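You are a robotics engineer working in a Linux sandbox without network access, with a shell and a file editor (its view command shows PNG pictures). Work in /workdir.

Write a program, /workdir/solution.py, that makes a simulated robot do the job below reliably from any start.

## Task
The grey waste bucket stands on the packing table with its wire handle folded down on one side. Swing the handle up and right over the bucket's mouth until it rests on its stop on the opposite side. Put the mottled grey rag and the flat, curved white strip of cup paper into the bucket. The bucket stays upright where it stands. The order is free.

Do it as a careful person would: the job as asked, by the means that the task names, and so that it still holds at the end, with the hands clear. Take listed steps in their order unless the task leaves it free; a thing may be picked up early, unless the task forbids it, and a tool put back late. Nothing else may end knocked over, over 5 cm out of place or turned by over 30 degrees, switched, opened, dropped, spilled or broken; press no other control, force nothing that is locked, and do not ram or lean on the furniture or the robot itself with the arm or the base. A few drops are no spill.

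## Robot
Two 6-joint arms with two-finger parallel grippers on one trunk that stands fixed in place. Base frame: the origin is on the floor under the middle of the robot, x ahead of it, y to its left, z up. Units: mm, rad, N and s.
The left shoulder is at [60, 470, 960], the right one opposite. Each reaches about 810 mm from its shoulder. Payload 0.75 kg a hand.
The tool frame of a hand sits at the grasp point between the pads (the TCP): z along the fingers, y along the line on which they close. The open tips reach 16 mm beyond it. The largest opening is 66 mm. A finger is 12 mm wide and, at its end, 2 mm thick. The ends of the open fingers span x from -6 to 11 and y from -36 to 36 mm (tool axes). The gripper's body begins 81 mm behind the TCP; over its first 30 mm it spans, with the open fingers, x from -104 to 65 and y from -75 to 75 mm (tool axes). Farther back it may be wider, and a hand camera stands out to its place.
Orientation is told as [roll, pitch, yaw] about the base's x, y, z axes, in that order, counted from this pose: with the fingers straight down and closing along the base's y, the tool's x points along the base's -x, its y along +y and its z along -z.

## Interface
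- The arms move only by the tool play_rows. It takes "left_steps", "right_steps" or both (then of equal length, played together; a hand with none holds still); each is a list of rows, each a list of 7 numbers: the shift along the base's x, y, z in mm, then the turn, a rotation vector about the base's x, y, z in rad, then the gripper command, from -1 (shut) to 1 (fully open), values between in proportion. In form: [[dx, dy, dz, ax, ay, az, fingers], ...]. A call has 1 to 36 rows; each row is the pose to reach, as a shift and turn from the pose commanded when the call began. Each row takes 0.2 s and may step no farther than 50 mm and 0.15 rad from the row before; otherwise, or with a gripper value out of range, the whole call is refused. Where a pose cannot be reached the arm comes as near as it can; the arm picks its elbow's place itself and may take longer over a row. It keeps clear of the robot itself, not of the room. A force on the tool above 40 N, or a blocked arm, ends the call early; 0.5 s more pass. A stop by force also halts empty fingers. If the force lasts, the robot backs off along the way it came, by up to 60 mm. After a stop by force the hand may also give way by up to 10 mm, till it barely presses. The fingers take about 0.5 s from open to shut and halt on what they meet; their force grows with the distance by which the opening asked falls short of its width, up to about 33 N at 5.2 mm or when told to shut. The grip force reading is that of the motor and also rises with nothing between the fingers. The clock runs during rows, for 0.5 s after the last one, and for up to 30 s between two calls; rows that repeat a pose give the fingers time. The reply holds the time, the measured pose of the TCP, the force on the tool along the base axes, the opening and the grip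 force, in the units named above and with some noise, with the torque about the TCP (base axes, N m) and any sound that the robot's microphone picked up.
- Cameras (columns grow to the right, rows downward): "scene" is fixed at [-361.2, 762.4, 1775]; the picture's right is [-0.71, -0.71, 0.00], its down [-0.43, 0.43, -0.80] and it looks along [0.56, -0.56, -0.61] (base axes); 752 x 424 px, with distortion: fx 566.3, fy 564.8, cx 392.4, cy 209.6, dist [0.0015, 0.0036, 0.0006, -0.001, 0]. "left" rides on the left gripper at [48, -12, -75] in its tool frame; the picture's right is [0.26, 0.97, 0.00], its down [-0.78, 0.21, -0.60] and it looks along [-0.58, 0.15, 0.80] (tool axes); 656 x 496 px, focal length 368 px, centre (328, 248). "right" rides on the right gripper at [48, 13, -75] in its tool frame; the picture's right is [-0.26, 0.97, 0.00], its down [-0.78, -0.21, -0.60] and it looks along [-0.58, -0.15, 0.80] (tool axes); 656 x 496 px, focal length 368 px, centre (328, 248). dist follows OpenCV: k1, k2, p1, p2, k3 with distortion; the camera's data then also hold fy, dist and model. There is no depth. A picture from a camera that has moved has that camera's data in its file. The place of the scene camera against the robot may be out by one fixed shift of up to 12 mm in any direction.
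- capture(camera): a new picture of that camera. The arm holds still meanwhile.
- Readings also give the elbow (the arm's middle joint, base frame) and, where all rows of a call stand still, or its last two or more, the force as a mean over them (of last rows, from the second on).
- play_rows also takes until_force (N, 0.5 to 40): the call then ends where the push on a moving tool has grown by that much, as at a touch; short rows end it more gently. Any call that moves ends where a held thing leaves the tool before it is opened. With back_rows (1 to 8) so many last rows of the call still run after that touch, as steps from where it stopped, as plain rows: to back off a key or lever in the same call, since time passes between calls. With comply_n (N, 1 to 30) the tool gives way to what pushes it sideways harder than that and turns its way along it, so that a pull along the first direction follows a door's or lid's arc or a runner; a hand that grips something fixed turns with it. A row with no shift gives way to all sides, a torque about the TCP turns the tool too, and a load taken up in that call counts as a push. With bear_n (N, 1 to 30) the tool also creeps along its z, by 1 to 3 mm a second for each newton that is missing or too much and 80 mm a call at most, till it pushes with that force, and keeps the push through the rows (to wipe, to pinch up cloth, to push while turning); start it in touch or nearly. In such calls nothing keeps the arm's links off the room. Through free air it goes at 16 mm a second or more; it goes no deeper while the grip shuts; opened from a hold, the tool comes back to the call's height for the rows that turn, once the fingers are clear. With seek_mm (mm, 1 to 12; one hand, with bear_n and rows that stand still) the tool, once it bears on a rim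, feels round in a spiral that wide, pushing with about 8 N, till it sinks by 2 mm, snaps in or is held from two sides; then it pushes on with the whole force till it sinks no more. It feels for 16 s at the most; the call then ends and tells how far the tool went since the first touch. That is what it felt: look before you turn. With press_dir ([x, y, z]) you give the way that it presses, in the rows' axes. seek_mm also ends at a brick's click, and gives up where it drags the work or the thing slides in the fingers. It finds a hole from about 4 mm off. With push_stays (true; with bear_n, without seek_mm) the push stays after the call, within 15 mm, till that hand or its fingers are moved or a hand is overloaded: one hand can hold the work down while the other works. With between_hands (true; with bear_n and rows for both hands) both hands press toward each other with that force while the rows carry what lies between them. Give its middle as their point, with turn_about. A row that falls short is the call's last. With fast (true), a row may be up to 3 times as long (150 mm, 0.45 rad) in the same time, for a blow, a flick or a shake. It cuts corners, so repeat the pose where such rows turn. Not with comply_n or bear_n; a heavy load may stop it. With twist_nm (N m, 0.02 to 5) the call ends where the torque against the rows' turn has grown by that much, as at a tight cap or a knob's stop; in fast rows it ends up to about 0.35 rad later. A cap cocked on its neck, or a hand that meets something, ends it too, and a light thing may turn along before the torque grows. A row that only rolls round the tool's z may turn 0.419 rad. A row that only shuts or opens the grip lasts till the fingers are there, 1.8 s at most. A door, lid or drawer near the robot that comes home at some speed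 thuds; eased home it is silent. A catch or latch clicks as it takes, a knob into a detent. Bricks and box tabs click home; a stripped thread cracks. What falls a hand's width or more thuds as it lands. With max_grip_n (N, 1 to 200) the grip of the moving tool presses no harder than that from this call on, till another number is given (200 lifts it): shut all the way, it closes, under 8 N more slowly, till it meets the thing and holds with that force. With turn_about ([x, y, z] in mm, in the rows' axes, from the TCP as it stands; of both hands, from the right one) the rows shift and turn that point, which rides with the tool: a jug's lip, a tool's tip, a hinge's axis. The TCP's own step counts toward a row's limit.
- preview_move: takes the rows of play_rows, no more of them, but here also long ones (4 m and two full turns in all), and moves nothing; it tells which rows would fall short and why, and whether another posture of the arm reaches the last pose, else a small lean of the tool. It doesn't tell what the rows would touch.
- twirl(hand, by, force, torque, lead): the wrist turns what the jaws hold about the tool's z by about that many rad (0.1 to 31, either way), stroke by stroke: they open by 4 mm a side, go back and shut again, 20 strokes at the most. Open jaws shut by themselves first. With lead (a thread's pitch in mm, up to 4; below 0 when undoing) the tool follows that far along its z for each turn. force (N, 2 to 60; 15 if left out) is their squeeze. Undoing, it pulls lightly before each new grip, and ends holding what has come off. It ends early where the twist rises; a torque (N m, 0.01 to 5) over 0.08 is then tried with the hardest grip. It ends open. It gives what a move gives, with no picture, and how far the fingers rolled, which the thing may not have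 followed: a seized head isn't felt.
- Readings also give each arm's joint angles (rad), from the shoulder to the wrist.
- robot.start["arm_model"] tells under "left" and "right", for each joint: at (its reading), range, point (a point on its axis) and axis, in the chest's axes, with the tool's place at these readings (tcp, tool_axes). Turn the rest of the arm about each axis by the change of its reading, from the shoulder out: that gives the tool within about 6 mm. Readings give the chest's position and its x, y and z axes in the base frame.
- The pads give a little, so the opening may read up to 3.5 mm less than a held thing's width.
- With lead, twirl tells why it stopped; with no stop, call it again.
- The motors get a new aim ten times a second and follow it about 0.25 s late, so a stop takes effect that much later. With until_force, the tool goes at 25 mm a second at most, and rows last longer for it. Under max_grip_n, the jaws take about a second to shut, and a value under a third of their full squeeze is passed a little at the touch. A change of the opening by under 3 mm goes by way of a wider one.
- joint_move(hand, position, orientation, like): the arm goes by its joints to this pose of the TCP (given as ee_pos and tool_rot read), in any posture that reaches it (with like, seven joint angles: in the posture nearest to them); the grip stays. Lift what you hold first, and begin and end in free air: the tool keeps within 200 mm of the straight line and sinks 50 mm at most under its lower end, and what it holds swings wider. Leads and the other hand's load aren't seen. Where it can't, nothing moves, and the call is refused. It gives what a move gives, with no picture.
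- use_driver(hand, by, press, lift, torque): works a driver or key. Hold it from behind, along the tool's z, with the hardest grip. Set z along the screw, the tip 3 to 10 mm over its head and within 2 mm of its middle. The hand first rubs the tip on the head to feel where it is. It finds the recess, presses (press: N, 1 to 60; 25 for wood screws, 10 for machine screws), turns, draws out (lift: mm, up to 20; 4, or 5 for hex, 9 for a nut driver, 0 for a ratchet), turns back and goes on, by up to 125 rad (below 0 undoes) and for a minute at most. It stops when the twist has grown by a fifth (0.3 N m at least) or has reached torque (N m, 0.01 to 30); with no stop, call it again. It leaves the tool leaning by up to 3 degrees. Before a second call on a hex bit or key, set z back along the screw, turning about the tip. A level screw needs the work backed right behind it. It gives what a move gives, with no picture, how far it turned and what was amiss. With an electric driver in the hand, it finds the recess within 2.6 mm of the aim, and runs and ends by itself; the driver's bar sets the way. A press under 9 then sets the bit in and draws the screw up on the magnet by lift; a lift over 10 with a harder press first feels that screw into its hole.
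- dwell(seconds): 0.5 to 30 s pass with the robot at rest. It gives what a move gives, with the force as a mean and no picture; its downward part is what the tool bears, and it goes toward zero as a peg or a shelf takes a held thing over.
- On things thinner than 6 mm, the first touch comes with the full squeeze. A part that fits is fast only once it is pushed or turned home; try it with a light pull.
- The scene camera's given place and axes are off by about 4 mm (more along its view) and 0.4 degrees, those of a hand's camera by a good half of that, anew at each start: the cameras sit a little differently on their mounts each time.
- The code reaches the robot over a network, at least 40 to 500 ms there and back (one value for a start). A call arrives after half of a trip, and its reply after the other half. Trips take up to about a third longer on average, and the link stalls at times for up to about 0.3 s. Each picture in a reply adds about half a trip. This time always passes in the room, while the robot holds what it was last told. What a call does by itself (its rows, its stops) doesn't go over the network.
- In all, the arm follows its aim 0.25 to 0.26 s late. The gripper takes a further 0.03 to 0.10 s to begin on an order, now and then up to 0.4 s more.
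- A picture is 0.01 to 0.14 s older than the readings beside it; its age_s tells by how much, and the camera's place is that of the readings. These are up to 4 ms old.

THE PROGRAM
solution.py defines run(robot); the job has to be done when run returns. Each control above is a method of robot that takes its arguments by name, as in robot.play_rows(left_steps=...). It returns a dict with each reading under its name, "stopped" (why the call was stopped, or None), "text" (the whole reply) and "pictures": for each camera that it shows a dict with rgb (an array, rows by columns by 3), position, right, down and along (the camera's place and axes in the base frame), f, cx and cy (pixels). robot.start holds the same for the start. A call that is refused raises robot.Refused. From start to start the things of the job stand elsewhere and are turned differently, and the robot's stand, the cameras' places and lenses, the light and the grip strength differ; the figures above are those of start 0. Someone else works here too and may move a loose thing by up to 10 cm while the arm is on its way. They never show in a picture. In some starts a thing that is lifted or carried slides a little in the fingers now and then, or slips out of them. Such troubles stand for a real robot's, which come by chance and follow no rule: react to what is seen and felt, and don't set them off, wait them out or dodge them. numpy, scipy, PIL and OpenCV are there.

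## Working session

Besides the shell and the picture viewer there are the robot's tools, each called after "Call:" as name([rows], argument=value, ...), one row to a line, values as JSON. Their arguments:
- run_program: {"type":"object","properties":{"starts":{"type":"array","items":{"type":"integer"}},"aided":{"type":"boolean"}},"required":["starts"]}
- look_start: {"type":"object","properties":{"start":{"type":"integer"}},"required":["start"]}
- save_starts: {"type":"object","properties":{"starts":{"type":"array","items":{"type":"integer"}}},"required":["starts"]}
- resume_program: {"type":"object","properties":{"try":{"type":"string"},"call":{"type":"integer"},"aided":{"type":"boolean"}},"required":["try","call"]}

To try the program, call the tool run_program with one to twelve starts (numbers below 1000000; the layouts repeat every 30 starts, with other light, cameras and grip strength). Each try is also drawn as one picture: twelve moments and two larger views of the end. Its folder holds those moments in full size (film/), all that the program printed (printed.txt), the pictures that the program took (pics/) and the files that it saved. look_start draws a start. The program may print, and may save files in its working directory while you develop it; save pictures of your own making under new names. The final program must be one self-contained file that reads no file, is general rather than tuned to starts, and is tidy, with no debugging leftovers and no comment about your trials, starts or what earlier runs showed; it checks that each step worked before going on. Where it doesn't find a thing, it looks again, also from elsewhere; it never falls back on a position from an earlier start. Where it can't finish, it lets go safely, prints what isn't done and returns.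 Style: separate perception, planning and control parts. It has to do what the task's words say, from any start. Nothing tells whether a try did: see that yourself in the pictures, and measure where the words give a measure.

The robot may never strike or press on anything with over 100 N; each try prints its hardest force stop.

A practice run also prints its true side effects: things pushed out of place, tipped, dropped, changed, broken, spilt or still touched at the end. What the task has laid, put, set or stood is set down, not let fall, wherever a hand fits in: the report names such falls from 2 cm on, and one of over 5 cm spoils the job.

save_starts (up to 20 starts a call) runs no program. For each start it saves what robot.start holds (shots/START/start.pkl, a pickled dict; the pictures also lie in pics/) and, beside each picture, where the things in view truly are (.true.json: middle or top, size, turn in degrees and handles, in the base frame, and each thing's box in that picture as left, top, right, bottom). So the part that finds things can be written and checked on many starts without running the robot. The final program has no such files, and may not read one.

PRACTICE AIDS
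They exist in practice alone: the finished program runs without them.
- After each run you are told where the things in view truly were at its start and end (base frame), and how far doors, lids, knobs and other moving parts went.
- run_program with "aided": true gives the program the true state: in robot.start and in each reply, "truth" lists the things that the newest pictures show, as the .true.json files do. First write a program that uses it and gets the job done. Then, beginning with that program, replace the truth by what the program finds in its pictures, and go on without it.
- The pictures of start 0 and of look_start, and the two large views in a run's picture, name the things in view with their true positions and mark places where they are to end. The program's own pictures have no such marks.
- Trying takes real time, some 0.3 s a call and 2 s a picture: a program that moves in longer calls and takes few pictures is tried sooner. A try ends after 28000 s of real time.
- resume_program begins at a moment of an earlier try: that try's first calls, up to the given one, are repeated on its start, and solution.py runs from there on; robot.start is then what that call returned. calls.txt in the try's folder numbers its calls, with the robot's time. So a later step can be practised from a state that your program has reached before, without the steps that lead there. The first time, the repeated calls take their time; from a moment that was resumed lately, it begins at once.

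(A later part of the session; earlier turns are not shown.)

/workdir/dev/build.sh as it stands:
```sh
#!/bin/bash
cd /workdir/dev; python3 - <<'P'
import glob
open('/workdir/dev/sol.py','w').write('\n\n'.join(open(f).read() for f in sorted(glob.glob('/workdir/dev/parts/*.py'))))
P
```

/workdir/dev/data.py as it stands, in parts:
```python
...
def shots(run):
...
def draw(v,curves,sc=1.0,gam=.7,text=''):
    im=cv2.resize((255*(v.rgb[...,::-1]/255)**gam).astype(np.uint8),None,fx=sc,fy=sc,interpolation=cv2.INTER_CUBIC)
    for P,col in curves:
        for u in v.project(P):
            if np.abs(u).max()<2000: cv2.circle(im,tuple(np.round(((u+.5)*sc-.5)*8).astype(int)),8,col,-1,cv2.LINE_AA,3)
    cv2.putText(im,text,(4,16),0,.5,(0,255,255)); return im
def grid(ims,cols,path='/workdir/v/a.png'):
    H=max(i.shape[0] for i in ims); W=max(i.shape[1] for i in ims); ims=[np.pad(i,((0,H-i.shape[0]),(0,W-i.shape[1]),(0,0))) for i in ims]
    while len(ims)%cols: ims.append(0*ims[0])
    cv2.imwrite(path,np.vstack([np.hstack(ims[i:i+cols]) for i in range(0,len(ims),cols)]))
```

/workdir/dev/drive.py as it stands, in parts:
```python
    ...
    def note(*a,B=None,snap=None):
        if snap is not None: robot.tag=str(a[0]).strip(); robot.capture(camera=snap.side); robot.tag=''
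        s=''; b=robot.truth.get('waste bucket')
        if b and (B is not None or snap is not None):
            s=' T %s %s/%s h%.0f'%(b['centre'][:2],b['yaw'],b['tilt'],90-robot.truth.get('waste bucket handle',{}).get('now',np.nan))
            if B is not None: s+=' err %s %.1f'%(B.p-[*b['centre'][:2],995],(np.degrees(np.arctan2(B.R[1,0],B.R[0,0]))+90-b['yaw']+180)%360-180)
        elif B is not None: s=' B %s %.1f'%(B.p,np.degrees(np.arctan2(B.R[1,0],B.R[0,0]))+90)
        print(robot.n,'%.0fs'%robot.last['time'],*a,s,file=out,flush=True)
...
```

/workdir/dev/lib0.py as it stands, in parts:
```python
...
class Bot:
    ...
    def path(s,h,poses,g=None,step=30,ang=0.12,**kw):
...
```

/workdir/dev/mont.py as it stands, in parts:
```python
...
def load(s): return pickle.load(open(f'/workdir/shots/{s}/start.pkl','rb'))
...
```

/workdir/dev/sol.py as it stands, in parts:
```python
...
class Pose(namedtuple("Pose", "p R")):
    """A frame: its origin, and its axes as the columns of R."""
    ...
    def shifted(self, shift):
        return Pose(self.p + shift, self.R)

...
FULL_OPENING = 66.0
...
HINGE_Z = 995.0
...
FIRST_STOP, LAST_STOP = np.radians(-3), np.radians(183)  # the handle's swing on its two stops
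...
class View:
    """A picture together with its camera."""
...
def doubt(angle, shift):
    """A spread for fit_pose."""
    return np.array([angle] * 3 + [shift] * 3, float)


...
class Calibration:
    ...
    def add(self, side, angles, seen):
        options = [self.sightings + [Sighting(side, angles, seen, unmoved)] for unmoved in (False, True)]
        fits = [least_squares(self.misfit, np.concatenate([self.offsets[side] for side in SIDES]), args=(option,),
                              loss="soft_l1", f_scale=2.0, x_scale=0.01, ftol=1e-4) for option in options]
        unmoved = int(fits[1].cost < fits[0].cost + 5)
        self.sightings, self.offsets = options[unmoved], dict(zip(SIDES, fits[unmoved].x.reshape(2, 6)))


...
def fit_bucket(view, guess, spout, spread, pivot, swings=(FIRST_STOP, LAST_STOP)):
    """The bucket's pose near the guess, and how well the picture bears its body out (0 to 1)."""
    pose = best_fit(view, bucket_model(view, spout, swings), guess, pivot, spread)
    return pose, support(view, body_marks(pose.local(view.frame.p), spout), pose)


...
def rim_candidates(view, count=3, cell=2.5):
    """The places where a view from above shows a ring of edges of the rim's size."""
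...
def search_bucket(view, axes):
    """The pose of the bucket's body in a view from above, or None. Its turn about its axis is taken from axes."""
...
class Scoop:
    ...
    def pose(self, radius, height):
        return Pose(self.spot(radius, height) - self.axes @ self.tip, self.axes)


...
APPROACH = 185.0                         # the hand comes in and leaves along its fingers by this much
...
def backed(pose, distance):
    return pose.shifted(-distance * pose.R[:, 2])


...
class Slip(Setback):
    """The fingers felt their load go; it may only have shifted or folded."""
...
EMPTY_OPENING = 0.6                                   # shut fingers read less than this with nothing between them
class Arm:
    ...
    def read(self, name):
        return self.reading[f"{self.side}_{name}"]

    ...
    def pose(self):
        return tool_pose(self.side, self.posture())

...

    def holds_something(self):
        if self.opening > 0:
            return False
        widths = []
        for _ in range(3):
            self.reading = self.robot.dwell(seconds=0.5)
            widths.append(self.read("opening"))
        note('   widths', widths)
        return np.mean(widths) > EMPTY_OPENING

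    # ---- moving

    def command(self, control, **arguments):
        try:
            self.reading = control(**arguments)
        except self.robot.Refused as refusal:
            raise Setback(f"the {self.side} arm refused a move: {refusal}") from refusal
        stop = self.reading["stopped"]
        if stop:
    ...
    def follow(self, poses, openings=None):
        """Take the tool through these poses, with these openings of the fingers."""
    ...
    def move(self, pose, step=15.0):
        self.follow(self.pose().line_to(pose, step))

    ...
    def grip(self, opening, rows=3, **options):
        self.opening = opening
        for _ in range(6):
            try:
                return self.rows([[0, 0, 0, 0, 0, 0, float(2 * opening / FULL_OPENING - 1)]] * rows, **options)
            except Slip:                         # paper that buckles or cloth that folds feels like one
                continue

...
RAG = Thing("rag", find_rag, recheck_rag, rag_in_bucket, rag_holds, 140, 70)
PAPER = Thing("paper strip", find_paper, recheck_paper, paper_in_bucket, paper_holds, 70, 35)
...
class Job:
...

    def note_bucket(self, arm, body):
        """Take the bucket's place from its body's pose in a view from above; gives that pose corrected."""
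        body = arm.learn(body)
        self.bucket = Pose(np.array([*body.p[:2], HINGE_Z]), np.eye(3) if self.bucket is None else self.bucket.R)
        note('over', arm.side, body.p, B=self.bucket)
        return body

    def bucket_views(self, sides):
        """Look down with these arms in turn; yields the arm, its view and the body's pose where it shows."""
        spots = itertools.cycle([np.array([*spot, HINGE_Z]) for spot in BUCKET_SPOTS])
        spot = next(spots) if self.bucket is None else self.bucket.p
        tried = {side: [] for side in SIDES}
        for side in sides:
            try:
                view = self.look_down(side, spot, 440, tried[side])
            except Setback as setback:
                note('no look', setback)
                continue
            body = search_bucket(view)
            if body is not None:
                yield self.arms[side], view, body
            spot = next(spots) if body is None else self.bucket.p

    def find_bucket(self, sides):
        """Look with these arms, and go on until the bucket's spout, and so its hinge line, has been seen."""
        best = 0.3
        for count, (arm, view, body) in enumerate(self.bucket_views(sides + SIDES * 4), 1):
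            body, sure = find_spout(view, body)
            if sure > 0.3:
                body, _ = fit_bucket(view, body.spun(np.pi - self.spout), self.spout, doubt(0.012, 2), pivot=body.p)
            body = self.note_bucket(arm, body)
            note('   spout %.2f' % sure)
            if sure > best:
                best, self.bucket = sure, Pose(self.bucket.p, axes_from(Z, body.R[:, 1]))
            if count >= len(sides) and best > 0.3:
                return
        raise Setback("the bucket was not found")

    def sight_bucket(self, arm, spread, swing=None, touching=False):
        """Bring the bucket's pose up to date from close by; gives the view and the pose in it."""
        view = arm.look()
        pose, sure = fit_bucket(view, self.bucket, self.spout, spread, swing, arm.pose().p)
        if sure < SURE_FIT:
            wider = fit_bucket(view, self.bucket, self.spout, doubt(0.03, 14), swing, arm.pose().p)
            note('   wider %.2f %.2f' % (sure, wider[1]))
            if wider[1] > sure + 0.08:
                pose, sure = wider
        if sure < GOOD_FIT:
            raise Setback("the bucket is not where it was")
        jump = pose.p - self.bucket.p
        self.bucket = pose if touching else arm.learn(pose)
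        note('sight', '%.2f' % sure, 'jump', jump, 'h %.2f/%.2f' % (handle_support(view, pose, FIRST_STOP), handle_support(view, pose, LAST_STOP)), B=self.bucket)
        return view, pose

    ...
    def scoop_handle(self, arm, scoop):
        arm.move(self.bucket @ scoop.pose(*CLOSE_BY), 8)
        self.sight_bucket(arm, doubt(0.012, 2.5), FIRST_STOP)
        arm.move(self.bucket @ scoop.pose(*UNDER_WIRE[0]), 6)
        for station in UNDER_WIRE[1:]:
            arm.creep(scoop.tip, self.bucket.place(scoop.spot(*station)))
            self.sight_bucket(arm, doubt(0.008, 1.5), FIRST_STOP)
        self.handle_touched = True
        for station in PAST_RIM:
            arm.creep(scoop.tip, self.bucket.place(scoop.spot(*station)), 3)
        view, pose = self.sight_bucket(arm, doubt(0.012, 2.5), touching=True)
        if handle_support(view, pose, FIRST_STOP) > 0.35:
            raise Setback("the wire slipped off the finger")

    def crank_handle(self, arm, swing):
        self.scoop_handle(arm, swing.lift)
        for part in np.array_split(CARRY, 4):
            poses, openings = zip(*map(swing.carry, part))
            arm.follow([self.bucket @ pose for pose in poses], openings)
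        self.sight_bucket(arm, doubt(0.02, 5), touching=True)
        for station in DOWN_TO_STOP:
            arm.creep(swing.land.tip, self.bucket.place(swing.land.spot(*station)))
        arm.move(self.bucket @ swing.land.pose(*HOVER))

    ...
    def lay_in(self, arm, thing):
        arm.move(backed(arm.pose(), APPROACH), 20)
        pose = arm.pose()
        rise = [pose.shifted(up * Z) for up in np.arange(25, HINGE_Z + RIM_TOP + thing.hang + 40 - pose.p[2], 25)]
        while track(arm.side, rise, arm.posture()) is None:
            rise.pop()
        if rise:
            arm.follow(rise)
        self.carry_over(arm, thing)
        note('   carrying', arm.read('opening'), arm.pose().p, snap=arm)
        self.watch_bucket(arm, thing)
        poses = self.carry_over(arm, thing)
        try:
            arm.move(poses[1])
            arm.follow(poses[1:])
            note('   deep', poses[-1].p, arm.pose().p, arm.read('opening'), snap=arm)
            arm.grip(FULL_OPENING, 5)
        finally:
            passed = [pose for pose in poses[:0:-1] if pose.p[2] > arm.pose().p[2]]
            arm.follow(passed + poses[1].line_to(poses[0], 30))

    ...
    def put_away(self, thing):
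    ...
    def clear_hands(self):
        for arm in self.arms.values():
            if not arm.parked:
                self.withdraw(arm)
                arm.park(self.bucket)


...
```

```bash
cd /workdir/dev && python3 - <<'E'
p='parts/e_job.py'; s=open(p).read()
s=s.replace('''        self.bucket = Pose(np.array([*body.p[:2], HINGE_Z]), np.eye(3) if self.bucket is None else self.bucket.R)
''','''        self.bucket = Pose(np.array([*body.p[:2], HINGE_Z]), self.bucket_axes())
''')
s=s.replace('''    def note_bucket(self, arm, body):''','''    def bucket_axes(self):
        return np.eye(3) if self.bucket is None else self.bucket.R

    def note_bucket(self, arm, body):''')
s=s.replace("search_bucket(view)","search_bucket(view, self.bucket_axes())")
s=s.replace("self.spout, doubt(0.012, 2), pivot=body.p)","self.spout, doubt(0.008, 2), body.p)")
s=s.replace("def sight_bucket(self, arm, spread, swing=None, touching=False):","def sight_bucket(self, arm, spread, swings=(FIRST_STOP, LAST_STOP), touching=False):")
s=s.replace("spread, swing, arm.pose().p)","spread, arm.pose().p, swings)").replace("doubt(0.03, 14), swing, arm.pose().p)","doubt(0.03, 14), arm.pose().p, swings)")
s=s.replace("doubt(0.012, 2.5), FIRST_STOP)","doubt(0.012, 2.5), [FIRST_STOP])").replace("doubt(0.008, 1.5), FIRST_STOP)","doubt(0.008, 1.5), [FIRST_STOP])")
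s=s.replace("doubt(0.012, 2.5), touching=True)","doubt(0.012, 2.5), [], touching=True)").replace("doubt(0.02, 5), touching=True)","doubt(0.02, 5), [], touching=True)")
s=s.replace('''            arm.move(poses[1])
            arm.follow(poses[1:])
''','''            arm.move(poses[1])
            for first in range(1, len(poses), 5):
                arm.follow(poses[first:first + 5])
                note('      lower', arm.pose().p - poses[first:first + 5][-1].p)
''')
open(p,'w').write(s)
p='parts/d_arm.py'; s=open(p).read()
a=s.index('    def holds_something'); b=s.index('    # ---- moving')
s=s[:a]+'''    def holds_something(self):
        if self.opening > 0:
            return False
        self.reading = self.robot.dwell(seconds=1.0)
        note('   width', self.read('opening'), self.read('grasp_force'))
        return self.read("opening") > EMPTY_OPENING

'''+s[b:]
open(p,'w').write(s)
E
./build.sh; cat > t27.py <<'E'
from data import *
import sol
from multiprocessing import Pool
sol.note=lambda *a,**k:None
def go(run):
    out=[]
    for d in shots(run):
        if d['tag'] in('survey','near') or (d['tag']=='over0' and d['side']=='left'):
            v=View(d['pic'],d['side'])
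            for spot in rim_candidates(v):
                P,su=fit_bucket(v,Pose(spot,np.eye(3)),None,doubt(.035,6),spot); out.append((np.linalg.norm(P.p-d['B'].p),su,d['tag']))
    return out
with Pool(2) as p: R=sum(p.map(go,['008_start%d'%k for k in (30,35,36,37,39,41,42,43)]),[])
for t in('survey','near','over0'): print(t,'false',sorted(round(float(s),2) for e,s,g in R if e>60 and g==t)[-8:],'true',sorted(round(float(s),2) for e,s,g in R if e<=60 and g==t))
E
OMP_NUM_THREADS=1 python3 t27.py
cat > exp5.py <<'E'
"""practice only: lets each thing fall once on its way, to see the recovery"""
import sol, drive, numpy as np
from sol import *
def run(robot):
    def run2(robot):
        job=Job(robot); job.find_bucket(("left","right"))
        for a in job.arms.values():
            a.grip(0.); a.holds_something(); a.holds_something(); a.grip(FULL_OPENING)
        dropped=set(); lay=Job.lay_in
        def lay_in(self,arm,thing):
            if thing.name in dropped: return lay(self,arm,thing)
            dropped.add(thing.name); arm.move(backed(arm.pose(),APPROACH),20); arm.move(arm.pose().shifted([20,0,110]),25)
            arm.grip(FULL_OPENING); arm.grip(0.); raise Slip('let fall')
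        Job.lay_in=lay_in
        for th in (RAG,PAPER):
            try: job.put_away(th); sol.print('ok',th.name)
            except Setback as e: sol.print('FAILED',th.name,e)
        job.clear_hands()
    sol.run=run2; drive.run(robot)
E
cat > ../solution.py <<'E'
import sys
sys.path.insert(0,'/workdir/dev')
from exp5 import run
E
```

```text
survey false [0.09, 0.09, 0.09, 0.09, 0.1, 0.11, 0.12, 0.13] true [0.08, 0.1, 0.12, 0.12, 0.13, 0.32, 0.49, 0.5, 0.7, 0.73, 0.76, 0.77, 0.77, 0.77, 0.77, 0.8]
near false [0.04, 0.05, 0.05, 0.06, 0.06, 0.07, 0.11, 0.11] true []
over0 false [0.14, 0.14, 0.15, 0.15, 0.16, 0.18, 0.19, 0.2] true [0.08, 0.09, 0.34, 0.37, 0.43, 0.64, 0.74, 0.76, 0.79, 0.81, 0.83, 0.83, 0.87]
```

Call:
run_program(starts=[65,73,88], aided=true)

```text
start 65: the program ran to its end; ended at 252 s after 125 calls; force stops 0; side effects: none; picture: runs/012_start65/film.png
truly, at the start (base frame, mm): waste bucket handle middle [448.0, -92.0, 988.0], turned to 93.0 degrees (shut 93.0, open -93.0); cotton rag middle [310.0, -220.0, 753.0], its own corners [[229.0, -169.0, 751.0], [257.0, -307.0, 751.0], [388.0, -268.0, 756.0], [361.0, -134.0, 752.0]], 93% lying open; waste bucket middle [447.0, 41.0, 883.0], turned 1.0 degrees; paper cup blank middle [330.0, 300.0, 750.0], its own corners [[267.0, 335.0, 750.0], [334.0, 228.0, 750.0], [389.0, 238.0, 750.0], [300.0, 380.0, 750.0]], 100% lying open; top cup middle [480.0, -370.0, 876.0], turned -90.0 degrees; top cup middle [475.0, -280.0, 876.0], turned -23.0 degrees; counted cup stack middle [480.0, -370.0, 823.0], turned -90.0 degrees; top cup middle [580.0, -365.0, 876.0], turned 111.0 degrees; counted cup stack middle [475.0, -280.0, 823.0], turned -23.0 degrees; cup scale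 tare button middle [464.0, 415.0, 769.0], slid to -0.0 (shut 0.0, open 2.0); top cup middle [485.0, -190.0, 876.0], turned 44.0 degrees; top cup middle [575.0, -270.0, 876.0], turned 178.0 degrees; counted cup stack middle [580.0, -365.0, 823.0], turned 111.0 degrees; sealer timer dial middle [464.0, 314.0, 771.0], turned to 105.0 degrees (shut 0.0, open 245.0)
truly, at the end (base frame, mm): waste bucket handle middle [448.0, -92.0, 988.0], turned to 93.0 degrees (shut 93.0, open -93.0); cotton rag middle [475.0, 74.0, 768.0], its own corners [[521.0, 78.0, 755.0], [538.0, 51.0, 758.0], [436.0, 134.0, 760.0], [426.0, 50.0, 755.0]], 42% lying open; waste bucket middle [447.0, 41.0, 883.0], turned 1.0 degrees; paper cup blank middle [367.0, 289.0, 761.0], its own corners [[316.0, 334.0, 766.0], [352.0, 223.0, 750.0], [406.0, 215.0, 752.0], [357.0, 372.0, 766.0]], 94% lying open; top cup middle [480.0, -370.0, 876.0], turned -90.0 degrees; top cup middle [475.0, -280.0, 876.0], turned -23.0 degrees; counted cup stack middle [480.0, -370.0, 823.0], turned -90.0 degrees; top cup middle [580.0, -365.0, 876.0], turned 111.0 degrees; counted cup stack middle [475.0, -280.0, 823.0], turned -23.0 degrees; cup scale tare button middle [464.0, 415.0, 769.0], slid to -0.0 (shut 0.0, open 2.0); top cup middle [485.0, -190.0, 876.0], turned 44.0 degrees; top cup middle [575.0, -270.0, 876.0], turned 178.0 degrees; sealer timer dial middle [464.0, 314.0, 771.0], turned to 105.0 degrees (shut 0.0, open 245.0); counted cup stack middle [580.0, -365.0, 823.0], turned 111.0 degrees
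truly, parts that move: waste bucket handle turns from 93 (shut) to -93 (open) degrees: 93 at the start, 93 to 93 on the way, 93 at the end; cup scale tare button slides from 0 (shut) to 2 (open) mm: -0 at the start, -0 to -0 on the way, -0 at the end; sealer timer dial turns from 0 (shut) to 245 (open) degrees: 105 at the start, 105 to 105 on the way, 105 at the end; sealer arm turns from 24 (shut) to 0 (open) degrees: 24 at the start, 24 to 24 on the way, 24 at the end
Rag: let fall.
ok rag
Paper strip: let fall.
FAILED paper strip it was not found

start 73: the program ran to its end; ended at 371 s after 196 calls; force stops 1, the hardest at 40 N; side effects: none; picture: runs/012_start73/film.png
truly, at the start (base frame, mm): waste bucket handle middle [302.0, -65.0, 988.0], turned to 93.0 degrees (shut 93.0, open -93.0); cotton rag middle [260.0, -220.0, 753.0], its own corners [[179.0, -169.0, 751.0], [207.0, -307.0, 751.0], [338.0, -268.0, 756.0], [311.0, -134.0, 752.0]], 93% lying open; waste bucket middle [355.0, 57.0, 883.0], turned -24.0 degrees; paper cup blank middle [280.0, 300.0, 750.0], its own corners [[217.0, 335.0, 750.0], [284.0, 228.0, 750.0], [339.0, 238.0, 750.0], [250.0, 380.0, 750.0]], 100% lying open; top cup middle [430.0, -370.0, 876.0], turned -90.0 degrees; top cup middle [425.0, -280.0, 876.0], turned -23.0 degrees; counted cup stack middle [430.0, -370.0, 823.0], turned -90.0 degrees; top cup middle [530.0, -365.0, 876.0], turned 111.0 degrees; counted cup stack middle [425.0, -280.0, 823.0], turned -23.0 degrees; cup scale tare button middle [414.0, 415.0, 769.0], slid to -0.0 (shut 0.0, open 2.0); counted cup stack middle [530.0, -365.0, 823.0], turned 111.0 degrees; top cup middle [435.0, -190.0, 876.0], turned 44.0 degrees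; sealer arm middle [585.0, 300.0, 880.0], turned to 24.0 degrees (shut 24.0, open 0.0); sealer timer dial middle [414.0, 314.0, 771.0], turned to 105.0 degrees (shut 0.0, open 245.0); counted cup stack middle [525.0, -270.0, 823.0], turned 178.0 degrees; cup scale middle [500.0, 470.0, 759.0], turned -90.0 degrees
truly, at the end (base frame, mm): waste bucket handle middle [302.0, -65.0, 988.0], turned to 93.0 degrees (shut 93.0, open -93.0); cotton rag middle [352.0, 83.0, 766.0], its own corners [[308.0, 47.0, 755.0], [416.0, 39.0, 755.0], [318.0, 112.0, 755.0], [294.0, 85.0, 755.0]], 48% lying open; waste bucket middle [355.0, 57.0, 883.0], turned -24.0 degrees; paper cup blank middle [291.0, 299.0, 761.0], its own corners [[228.0, 325.0, 763.0], [298.0, 231.0, 754.0], [351.0, 240.0, 757.0], [254.0, 374.0, 760.0]], 97% lying open; top cup middle [430.0, -370.0, 876.0], turned -90.0 degrees; top cup middle [425.0, -280.0, 876.0], turned -23.0 degrees; counted cup stack middle [430.0, -370.0, 823.0], turned -90.0 degrees; top cup middle [530.0, -365.0, 876.0], turned 111.0 degrees; counted cup stack middle [425.0, -280.0, 823.0], turned -23.0 degrees; top cup middle [525.0, -270.0, 876.0], turned 178.0 degrees; cup scale tare button middle [414.0, 415.0, 769.0], slid to -0.0 (shut 0.0, open 2.0); counted cup stack middle [530.0, -365.0, 823.0], turned 111.0 degrees; top cup middle [435.0, -190.0, 876.0], turned 44.0 degrees; sealer timer dial middle [414.0, 314.0, 771.0], turned to 105.0 degrees (shut 0.0, open 245.0); sealer arm middle [585.0, 300.0, 880.0], turned to 24.0 degrees (shut 24.0, open 0.0); counted cup stack middle [525.0, -270.0, 823.0], turned 178.0 degrees
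truly, parts that move: waste bucket handle turns from 93 (shut) to -93 (open) degrees: 93 at the start, 93 to 93 on the way, 93 at the end; cup scale tare button slides from 0 (shut) to 2 (open) mm: -0 at the start, -0 to -0 on the way, -0 at the end; sealer arm turns from 24 (shut) to 0 (open) degrees: 24 at the start, 24 to 24 on the way, 24 at the end; sealer timer dial turns from 0 (shut) to 245 (open) degrees: 105 at the start, 105 to 105 on the way, 105 at the end
Rag: let fall.
ok rag
Paper strip: the left arm was stopped: stopped in row 1 (left hand): the force on the tool passed its limit at 40 N (the readings are from after the stop); the commanded pose is now the measured one.
Paper strip: let fall.
Paper strip: it is no longer where it lay.
Paper strip: it is no longer where it lay.
Paper strip: it is no longer where it lay.
FAILED paper strip every attempt failed

start 88: the program ran to its end; ended at 312 s after 184 calls; force stops 0; side effects: none; picture: runs/012_start88/film.png
truly, at the start (base frame, mm): waste bucket handle middle [540.0, 21.0, 989.0], turned to 93.0 degrees (shut 93.0, open -93.0); cotton rag middle [260.0, -220.0, 753.0], its own corners [[179.0, -169.0, 751.0], [207.0, -307.0, 751.0], [338.0, -268.0, 756.0], [311.0, -134.0, 752.0]], 93% lying open; waste bucket middle [414.0, 61.0, 883.0], turned 72.0 degrees; paper cup blank middle [280.0, 300.0, 750.0], its own corners [[217.0, 335.0, 750.0], [284.0, 228.0, 750.0], [339.0, 238.0, 750.0], [250.0, 380.0, 750.0]], 100% lying open; top cup middle [430.0, -370.0, 876.0], turned -90.0 degrees; top cup middle [425.0, -280.0, 876.0], turned -23.0 degrees; counted cup stack middle [430.0, -370.0, 823.0], turned -90.0 degrees; top cup middle [530.0, -365.0, 876.0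], turned 111.0 degrees; counted cup stack middle [425.0, -280.0, 823.0], turned -23.0 degrees; top cup middle [525.0, -270.0, 876.0], turned 178.0 degrees; cup scale tare button middle [414.0, 415.0, 769.0], slid to -0.0 (shut 0.0, open 2.0); counted cup stack middle [530.0, -365.0, 823.0], turned 111.0 degrees; top cup middle [435.0, -190.0, 876.0], turned 44.0 degrees; sealer timer dial middle [414.0, 314.0, 771.0], turned to 105.0 degrees (shut 0.0, open 245.0); sealer arm middle [585.0, 300.0, 880.0], turned to 24.0 degrees (shut 24.0, open 0.0); counted cup stack middle [525.0, -270.0, 823.0], turned 178.0 degrees
truly, at the end (base frame, mm): waste bucket handle middle [540.0, 21.0, 989.0], turned to 93.0 degrees (shut 93.0, open -93.0); cotton rag middle [439.0, 92.0, 770.0], its own corners [[444.0, 63.0, 756.0], [484.0, 61.0, 755.0], [483.0, 131.0, 755.0], [373.0, 122.0, 755.0]], 36% lying open; waste bucket middle [414.0, 61.0, 883.0], turned 72.0 degrees; paper cup blank middle [287.0, 310.0, 760.0], its own corners [[228.0, 344.0, 751.0], [288.0, 242.0, 759.0], [340.0, 245.0, 764.0], [261.0, 389.0, 750.0]], 95% lying open; top cup middle [430.0, -370.0, 876.0], turned -90.0 degrees; top cup middle [425.0, -280.0, 876.0], turned -23.0 degrees; counted cup stack middle [430.0, -370.0, 823.0], turned -90.0 degrees; top cup middle [530.0, -365.0, 876.0], turned 111.0 degrees; counted cup stack middle [425.0, -280.0, 823.0], turned -23.0 degrees; top cup middle [525.0, -270.0, 876.0], turned 178.0 degrees; counted cup stack middle [530.0, -365.0, 823.0], turned 111.0 degrees; top cup middle [435.0, -190.0, 876.0], turned 44.0 degrees; sealer arm middle [585.0, 300.0, 880.0], turned to 24.0 degrees (shut 24.0, open 0.0); cup scale middle [500.0, 470.0, 759.0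], turned -90.0 degrees; counted cup stack middle [525.0, -270.0, 823.0], turned 178.0 degrees; top cup middle [635.0, -355.0, 876.0], turned -115.0 degrees
truly, parts that move: waste bucket handle turns from 93 (shut) to -93 (open) degrees: 93 at the start, 93 to 93 on the way, 93 at the end; cup scale tare button slides from 0 (shut) to 2 (open) mm: -0 at the start, -0 to -0 on the way, -0 at the end; sealer timer dial turns from 0 (shut) to 245 (open) degrees: 105 at the start, 105 to 105 on the way, 105 at the end; sealer arm turns from 24 (shut) to 0 (open) degrees: 24 at the start, 24 to 24 on the way, 24 at the end
Rag: let fall.
ok rag
Paper strip: let fall.
Paper strip: it is no longer where it lay.
Paper strip: it is no longer where it lay.
Paper strip: it is no longer where it lay.
FAILED paper strip it was not found
```

```bash
cd /workdir; grep -v -E " cal |spout|search|inner|mottles|white" runs/012_start73/o.txt | sed 's/T \[.*\/[0-9]* h/h/' | cut -c1-135 | head -48; grep -h -E "width|lower" runs/012_start65/o.txt runs/012_start88/o.txt | cut -d' ' -f3- | tr -s ' ' | tr '\n' ';'; cd dev; python3 - <<'E'
from data import *
for run in ('012_start65','012_start73','012_start88'):
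    print(); print(run,[(d['n'],d['side'][0],int(d['tool'].p[2]),d['tag'][:4]) for d in shots(run) if d['n']>80][:22])
E
```

```text
2 3s over left [325.8  70.5 990.4]  h-3 err [-29.2  13.5   0. ] 114.0
5 10s over right [331.4  67.2 992.5]  h-3 err [-23.6  10.2   0. ] -3.4
7 16s    width 0.1 21.2 
8 18s    width 0.1 20.5 
11 24s    width 0.1 20.4 
12 26s    width 0.1 20.8 
20 43s pick rag [ 248.9 -186.3  750. ] [ 260.3 -187.   766. ] [ 0.  0. -1.] [-0.4  0.9  0. ] 
31 64s    pinch [ 248.9 -186.3  750. ] [-2.5  0.8 -1. ] 2.3 
32 66s    width 2.3 3.0 
36 74s PRINT Rag: let fall. 
37 74s    at [ 278.9 -192.9 1060.1]  h-3
38 77s    width 0.0 21.1 
42 83s over left [346.5  63.5 991. ]  h-3 err [-8.5  6.5  0. ] 5.0
45 90s over right [339.4  61.7 992.8]  h-3 err [-15.6   4.7   0. ] 5.0
48 98s pick rag [ 259.1 -188.8  750. ] [ 260.3 -189.   766. ] [ 0.  0. -1.] [0.4 0.9 0. ] 
60 121s    pinch [ 259.1 -188.8  750. ] [-1.2  0.4 -2.1] 2.8 
61 123s    width 2.8 10.7 
65 133s    carrying 2.4 [ 306.7    0.2 1168.3]  h-3
66 133s over left [341.8  55.5 991.9]  h-3 err [-13.2  -1.5   0. ] 5.0
69 141s       lower [-1.7  2.  -1.7] 
70 143s       lower [1.6 0.7 3.4] 
71 145s       lower [-0.1  0.6 -0.1] 
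72 145s    deep [348.4  67.9 920. ] [348.3  68.5 919.9] 2.4  h-3
77 157s over left [348.   56.4 993.6]  h-3 err [-7.  -0.6  0. ] 5.0
77 157s PRINT ok rag 
80 164s pick paper strip [278.  299.2 754. ] [276.7 301.3 770. ] [ 0.  0. -1.] [-0.9 -0.5  0. ] 
91 179s    STOP stopped in row 1 (left hand): the force on the tool passed its limit at 40 N (the readings [-2.8, 3.0, -0.7] 
91 179s PRINT Paper strip: the left arm was stopped: stopped in row 1 (left hand): the force on the tool passed its limit at 40 N (the 
92 179s    at [288.  301.3 768.5]  h-3
101 195s over left [349.   56.3 994.3]  h-3 err [-6.  -0.7  0. ] 5.0
104 202s over right [346.9  57.1 993.8]  h-3 err [-8.1  0.1  0. ] 5.0
108 212s pick paper strip [280.9 302.5 756. ] [279.7 304.6 772. ] [ 0.  0. -1.] [-0.9 -0.5  0. ] 
118 226s    STOP stopped in row 2 (left hand): the held thing left the tool; the commanded pose is now the  [3.5, 0.9, -0.1] 
120 230s    pinch [288.8 299.2 752.7] [ 4.2 -0.5  0.3] 1.7 
121 232s    width 1.7 26.9 
125 241s PRINT Paper strip: let fall. 
126 241s    at [ 308.   300.  1061.9]  h-3
127 243s    width 0.1 21.0 
131 250s over left [349.3  55.7 993.5]  h-3 err [-5.7 -1.3  0. ] 5.0
134 257s over right [348.1  56.6 993.8]  h-3 err [-6.9 -0.4  0. ] 5.0
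142 273s pick paper strip [286.5 299.3 756. ] [277.9 310.7 772. ] [ 0.  0. -1.] [-0.8 -0.6  0. ] 
145 276s PRINT Paper strip: it is no longer where it lay. 
146 276s    at [278.2 310.6 950.8]  h-3
151 285s over left [350.   55.1 993.9]  h-3 err [-5.  -1.9  0. ] 5.0
154 293s over right [348.4  55.6 993.9]  h-3 err [-6.6 -1.4  0. ] 5.0
162 308s pick paper strip [286.7 299.3 755.4] [278.2 310.7 771.4] [ 0.  0. -1.] [-0.8 -0.6  0. ] 
165 312s PRINT Paper strip: it is no longer where it lay. 
166 312s    at [278.9 310.6 951.6]  h-3
 width 0.0 18.6 ; width 0.0 19.0 ; width 0.2 19.4 ; width 0.2 19.5 ; width 2.1 24.2 ; width 0.0 16.5 ; width 2.3 4.0 ; lower [ 2. 2.4 -7. ] ; lower [0.7 0.3 6.6] ; lower [-0.1 0.9 0.9] ; width 1.6 24.0 ; width 0.0 19.1 ; width 0.1 22.2 ; width 0.1 22.2 ; width 0.0 23.8 ; width 0.0 24.0 ; width 6.2 8.0 ; width 0.0 24.3 ; width 2.9 6.5 ; lower [ 3.5 -0.6 -3. ] ; lower [-1.9 1.5 1.3] ; lower [ 1.7 -0.8 1.3] ; width 2.3 9.2 ; width 0.0 25.0 ;
012_start65 [(81, 'l', 952, ''), (83, 'l', 856, ''), (85, 'l', 806, ''), (97, 'l', 1066, 'at'), (102, 'l', 1336, ''), (105, 'r', 1319, ''), (108, 'l', 1218, ''), (110, 'l', 1216, ''), (112, 'l', 1217, ''), (114, 'l', 1204, ''), (117, 'r', 1209, ''), (119, 'r', 1210, ''), (121, 'r', 1207, ''), (123, 'r', 1211, '')]

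012_start73 [(83, 'l', 953, ''), (85, 'l', 857, ''), (87, 'l', 806, ''), (92, 'l', 766, 'at'), (101, 'l', 1336, ''), (104, 'r', 1333, ''), (107, 'l', 1211, ''), (110, 'l', 946, ''), (112, 'l', 855, ''), (114, 'l', 806, ''), (126, 'l', 1058, 'at'), (131, 'l', 1334, ''), (134, 'r', 1334, ''), (137, 'l', 1211, ''), (139, 'l', 1209, ''), (141, 'l', 1209, ''), (145, 'l', 947, ''), (146, 'l', 947, 'at'), (151, 'l', 1334, ''), (154, 'r', 1333, ''), (157, 'l', 1212, ''), (159, 'l', 1210, '')]

012_start88 [(81, 'l', 951, ''), (83, 'l', 854, ''), (85, 'l', 806, ''), (96, 'l', 1058, 'at'), (101, 'l', 1334, ''), (104, 'r', 1326, ''), (107, 'l', 1206, ''), (109, 'l', 1206, ''), (111, 'l', 1205, ''), (115, 'l', 945, ''), (116, 'l', 945, 'at'), (121, 'l', 1334, ''), (124, 'r', 1325, ''), (127, 'l', 1205, ''), (129, 'l', 1205, ''), (131, 'l', 1205, ''), (135, 'l', 944, ''), (136, 'l', 944, 'at'), (141, 'l', 1335, ''), (144, 'r', 1325, ''), (147, 'l', 1206, ''), (149, 'l', 1205, '')]
```

```bash
cd /workdir/dev; python3 - <<'E'
from data import *
ims=[]
for run,ns in (('012_start65',(108,110,112)),('012_start73',(137,145,92)),('012_start88',(107,115,111))):
    D={d['n']:d for d in shots(run)}
    for n in ns: ims.append(draw(View(D[n]['pic']),[],.8,.8,f'{run} {n}'))
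grid(ims,3)
for l in pickle.load(open('/workdir/runs/012_start73/log.pkl','rb')):
    if l['n'] in (88,89,90,91,115,116,117,118,119,120) and l['call']=='play_rows':
        r=l['rep']; print(l['n'],l['args']['left_steps'][-1][6],l['args'].get('bear_n'),np.array(r['left_ee_pos']),r['left_force'],r['left_opening'],r['left_grasp_force'],r['time'])
E
```

```text
88 1.0 None [284.1 306.2 780.1] [1.5, -3.2, 7.7] 65.5 0.1 174.5
89 1.0 None [284.1 306.1 771.9] [2.4, -0.4, 7.1] 65.5 0.0 175.9
90 1.0 4 [284.4 306.4 766.2] [-2.9, 2.3, 21.6] 65.5 0.1 178.1
91 0.30000000000000004 None [285.2 306.4 766. ] [-2.8, 3.0, -0.7] 55.1 0.0 179.1
115 1.0 None [283.4 307.3 779.9] [3.2, -1.4, 6.1] 66.0 0.0 221.2
116 1.0 None [287.7 305.8 772.3] [-6.8, 3.7, 6.1] 66.0 0.0 222.6
117 1.0 4 [289.2 305.6 766.1] [-7.5, 5.4, 20.1] 66.0 0.1 224.7
118 0.30000000000000004 None [287.1 303.8 766.2] [3.5, 0.9, -0.1] 45.2 0.1 226.2
119 0.30000000000000004 None [286.9 303.9 766.2] [1.6, 0.5, 3.5] 43.0 0.9 227.5
120 -1.0 None [287.3 303.3 766.2] [-2.3, 2.0, -0.2] 1.7 27.1 229.9
```

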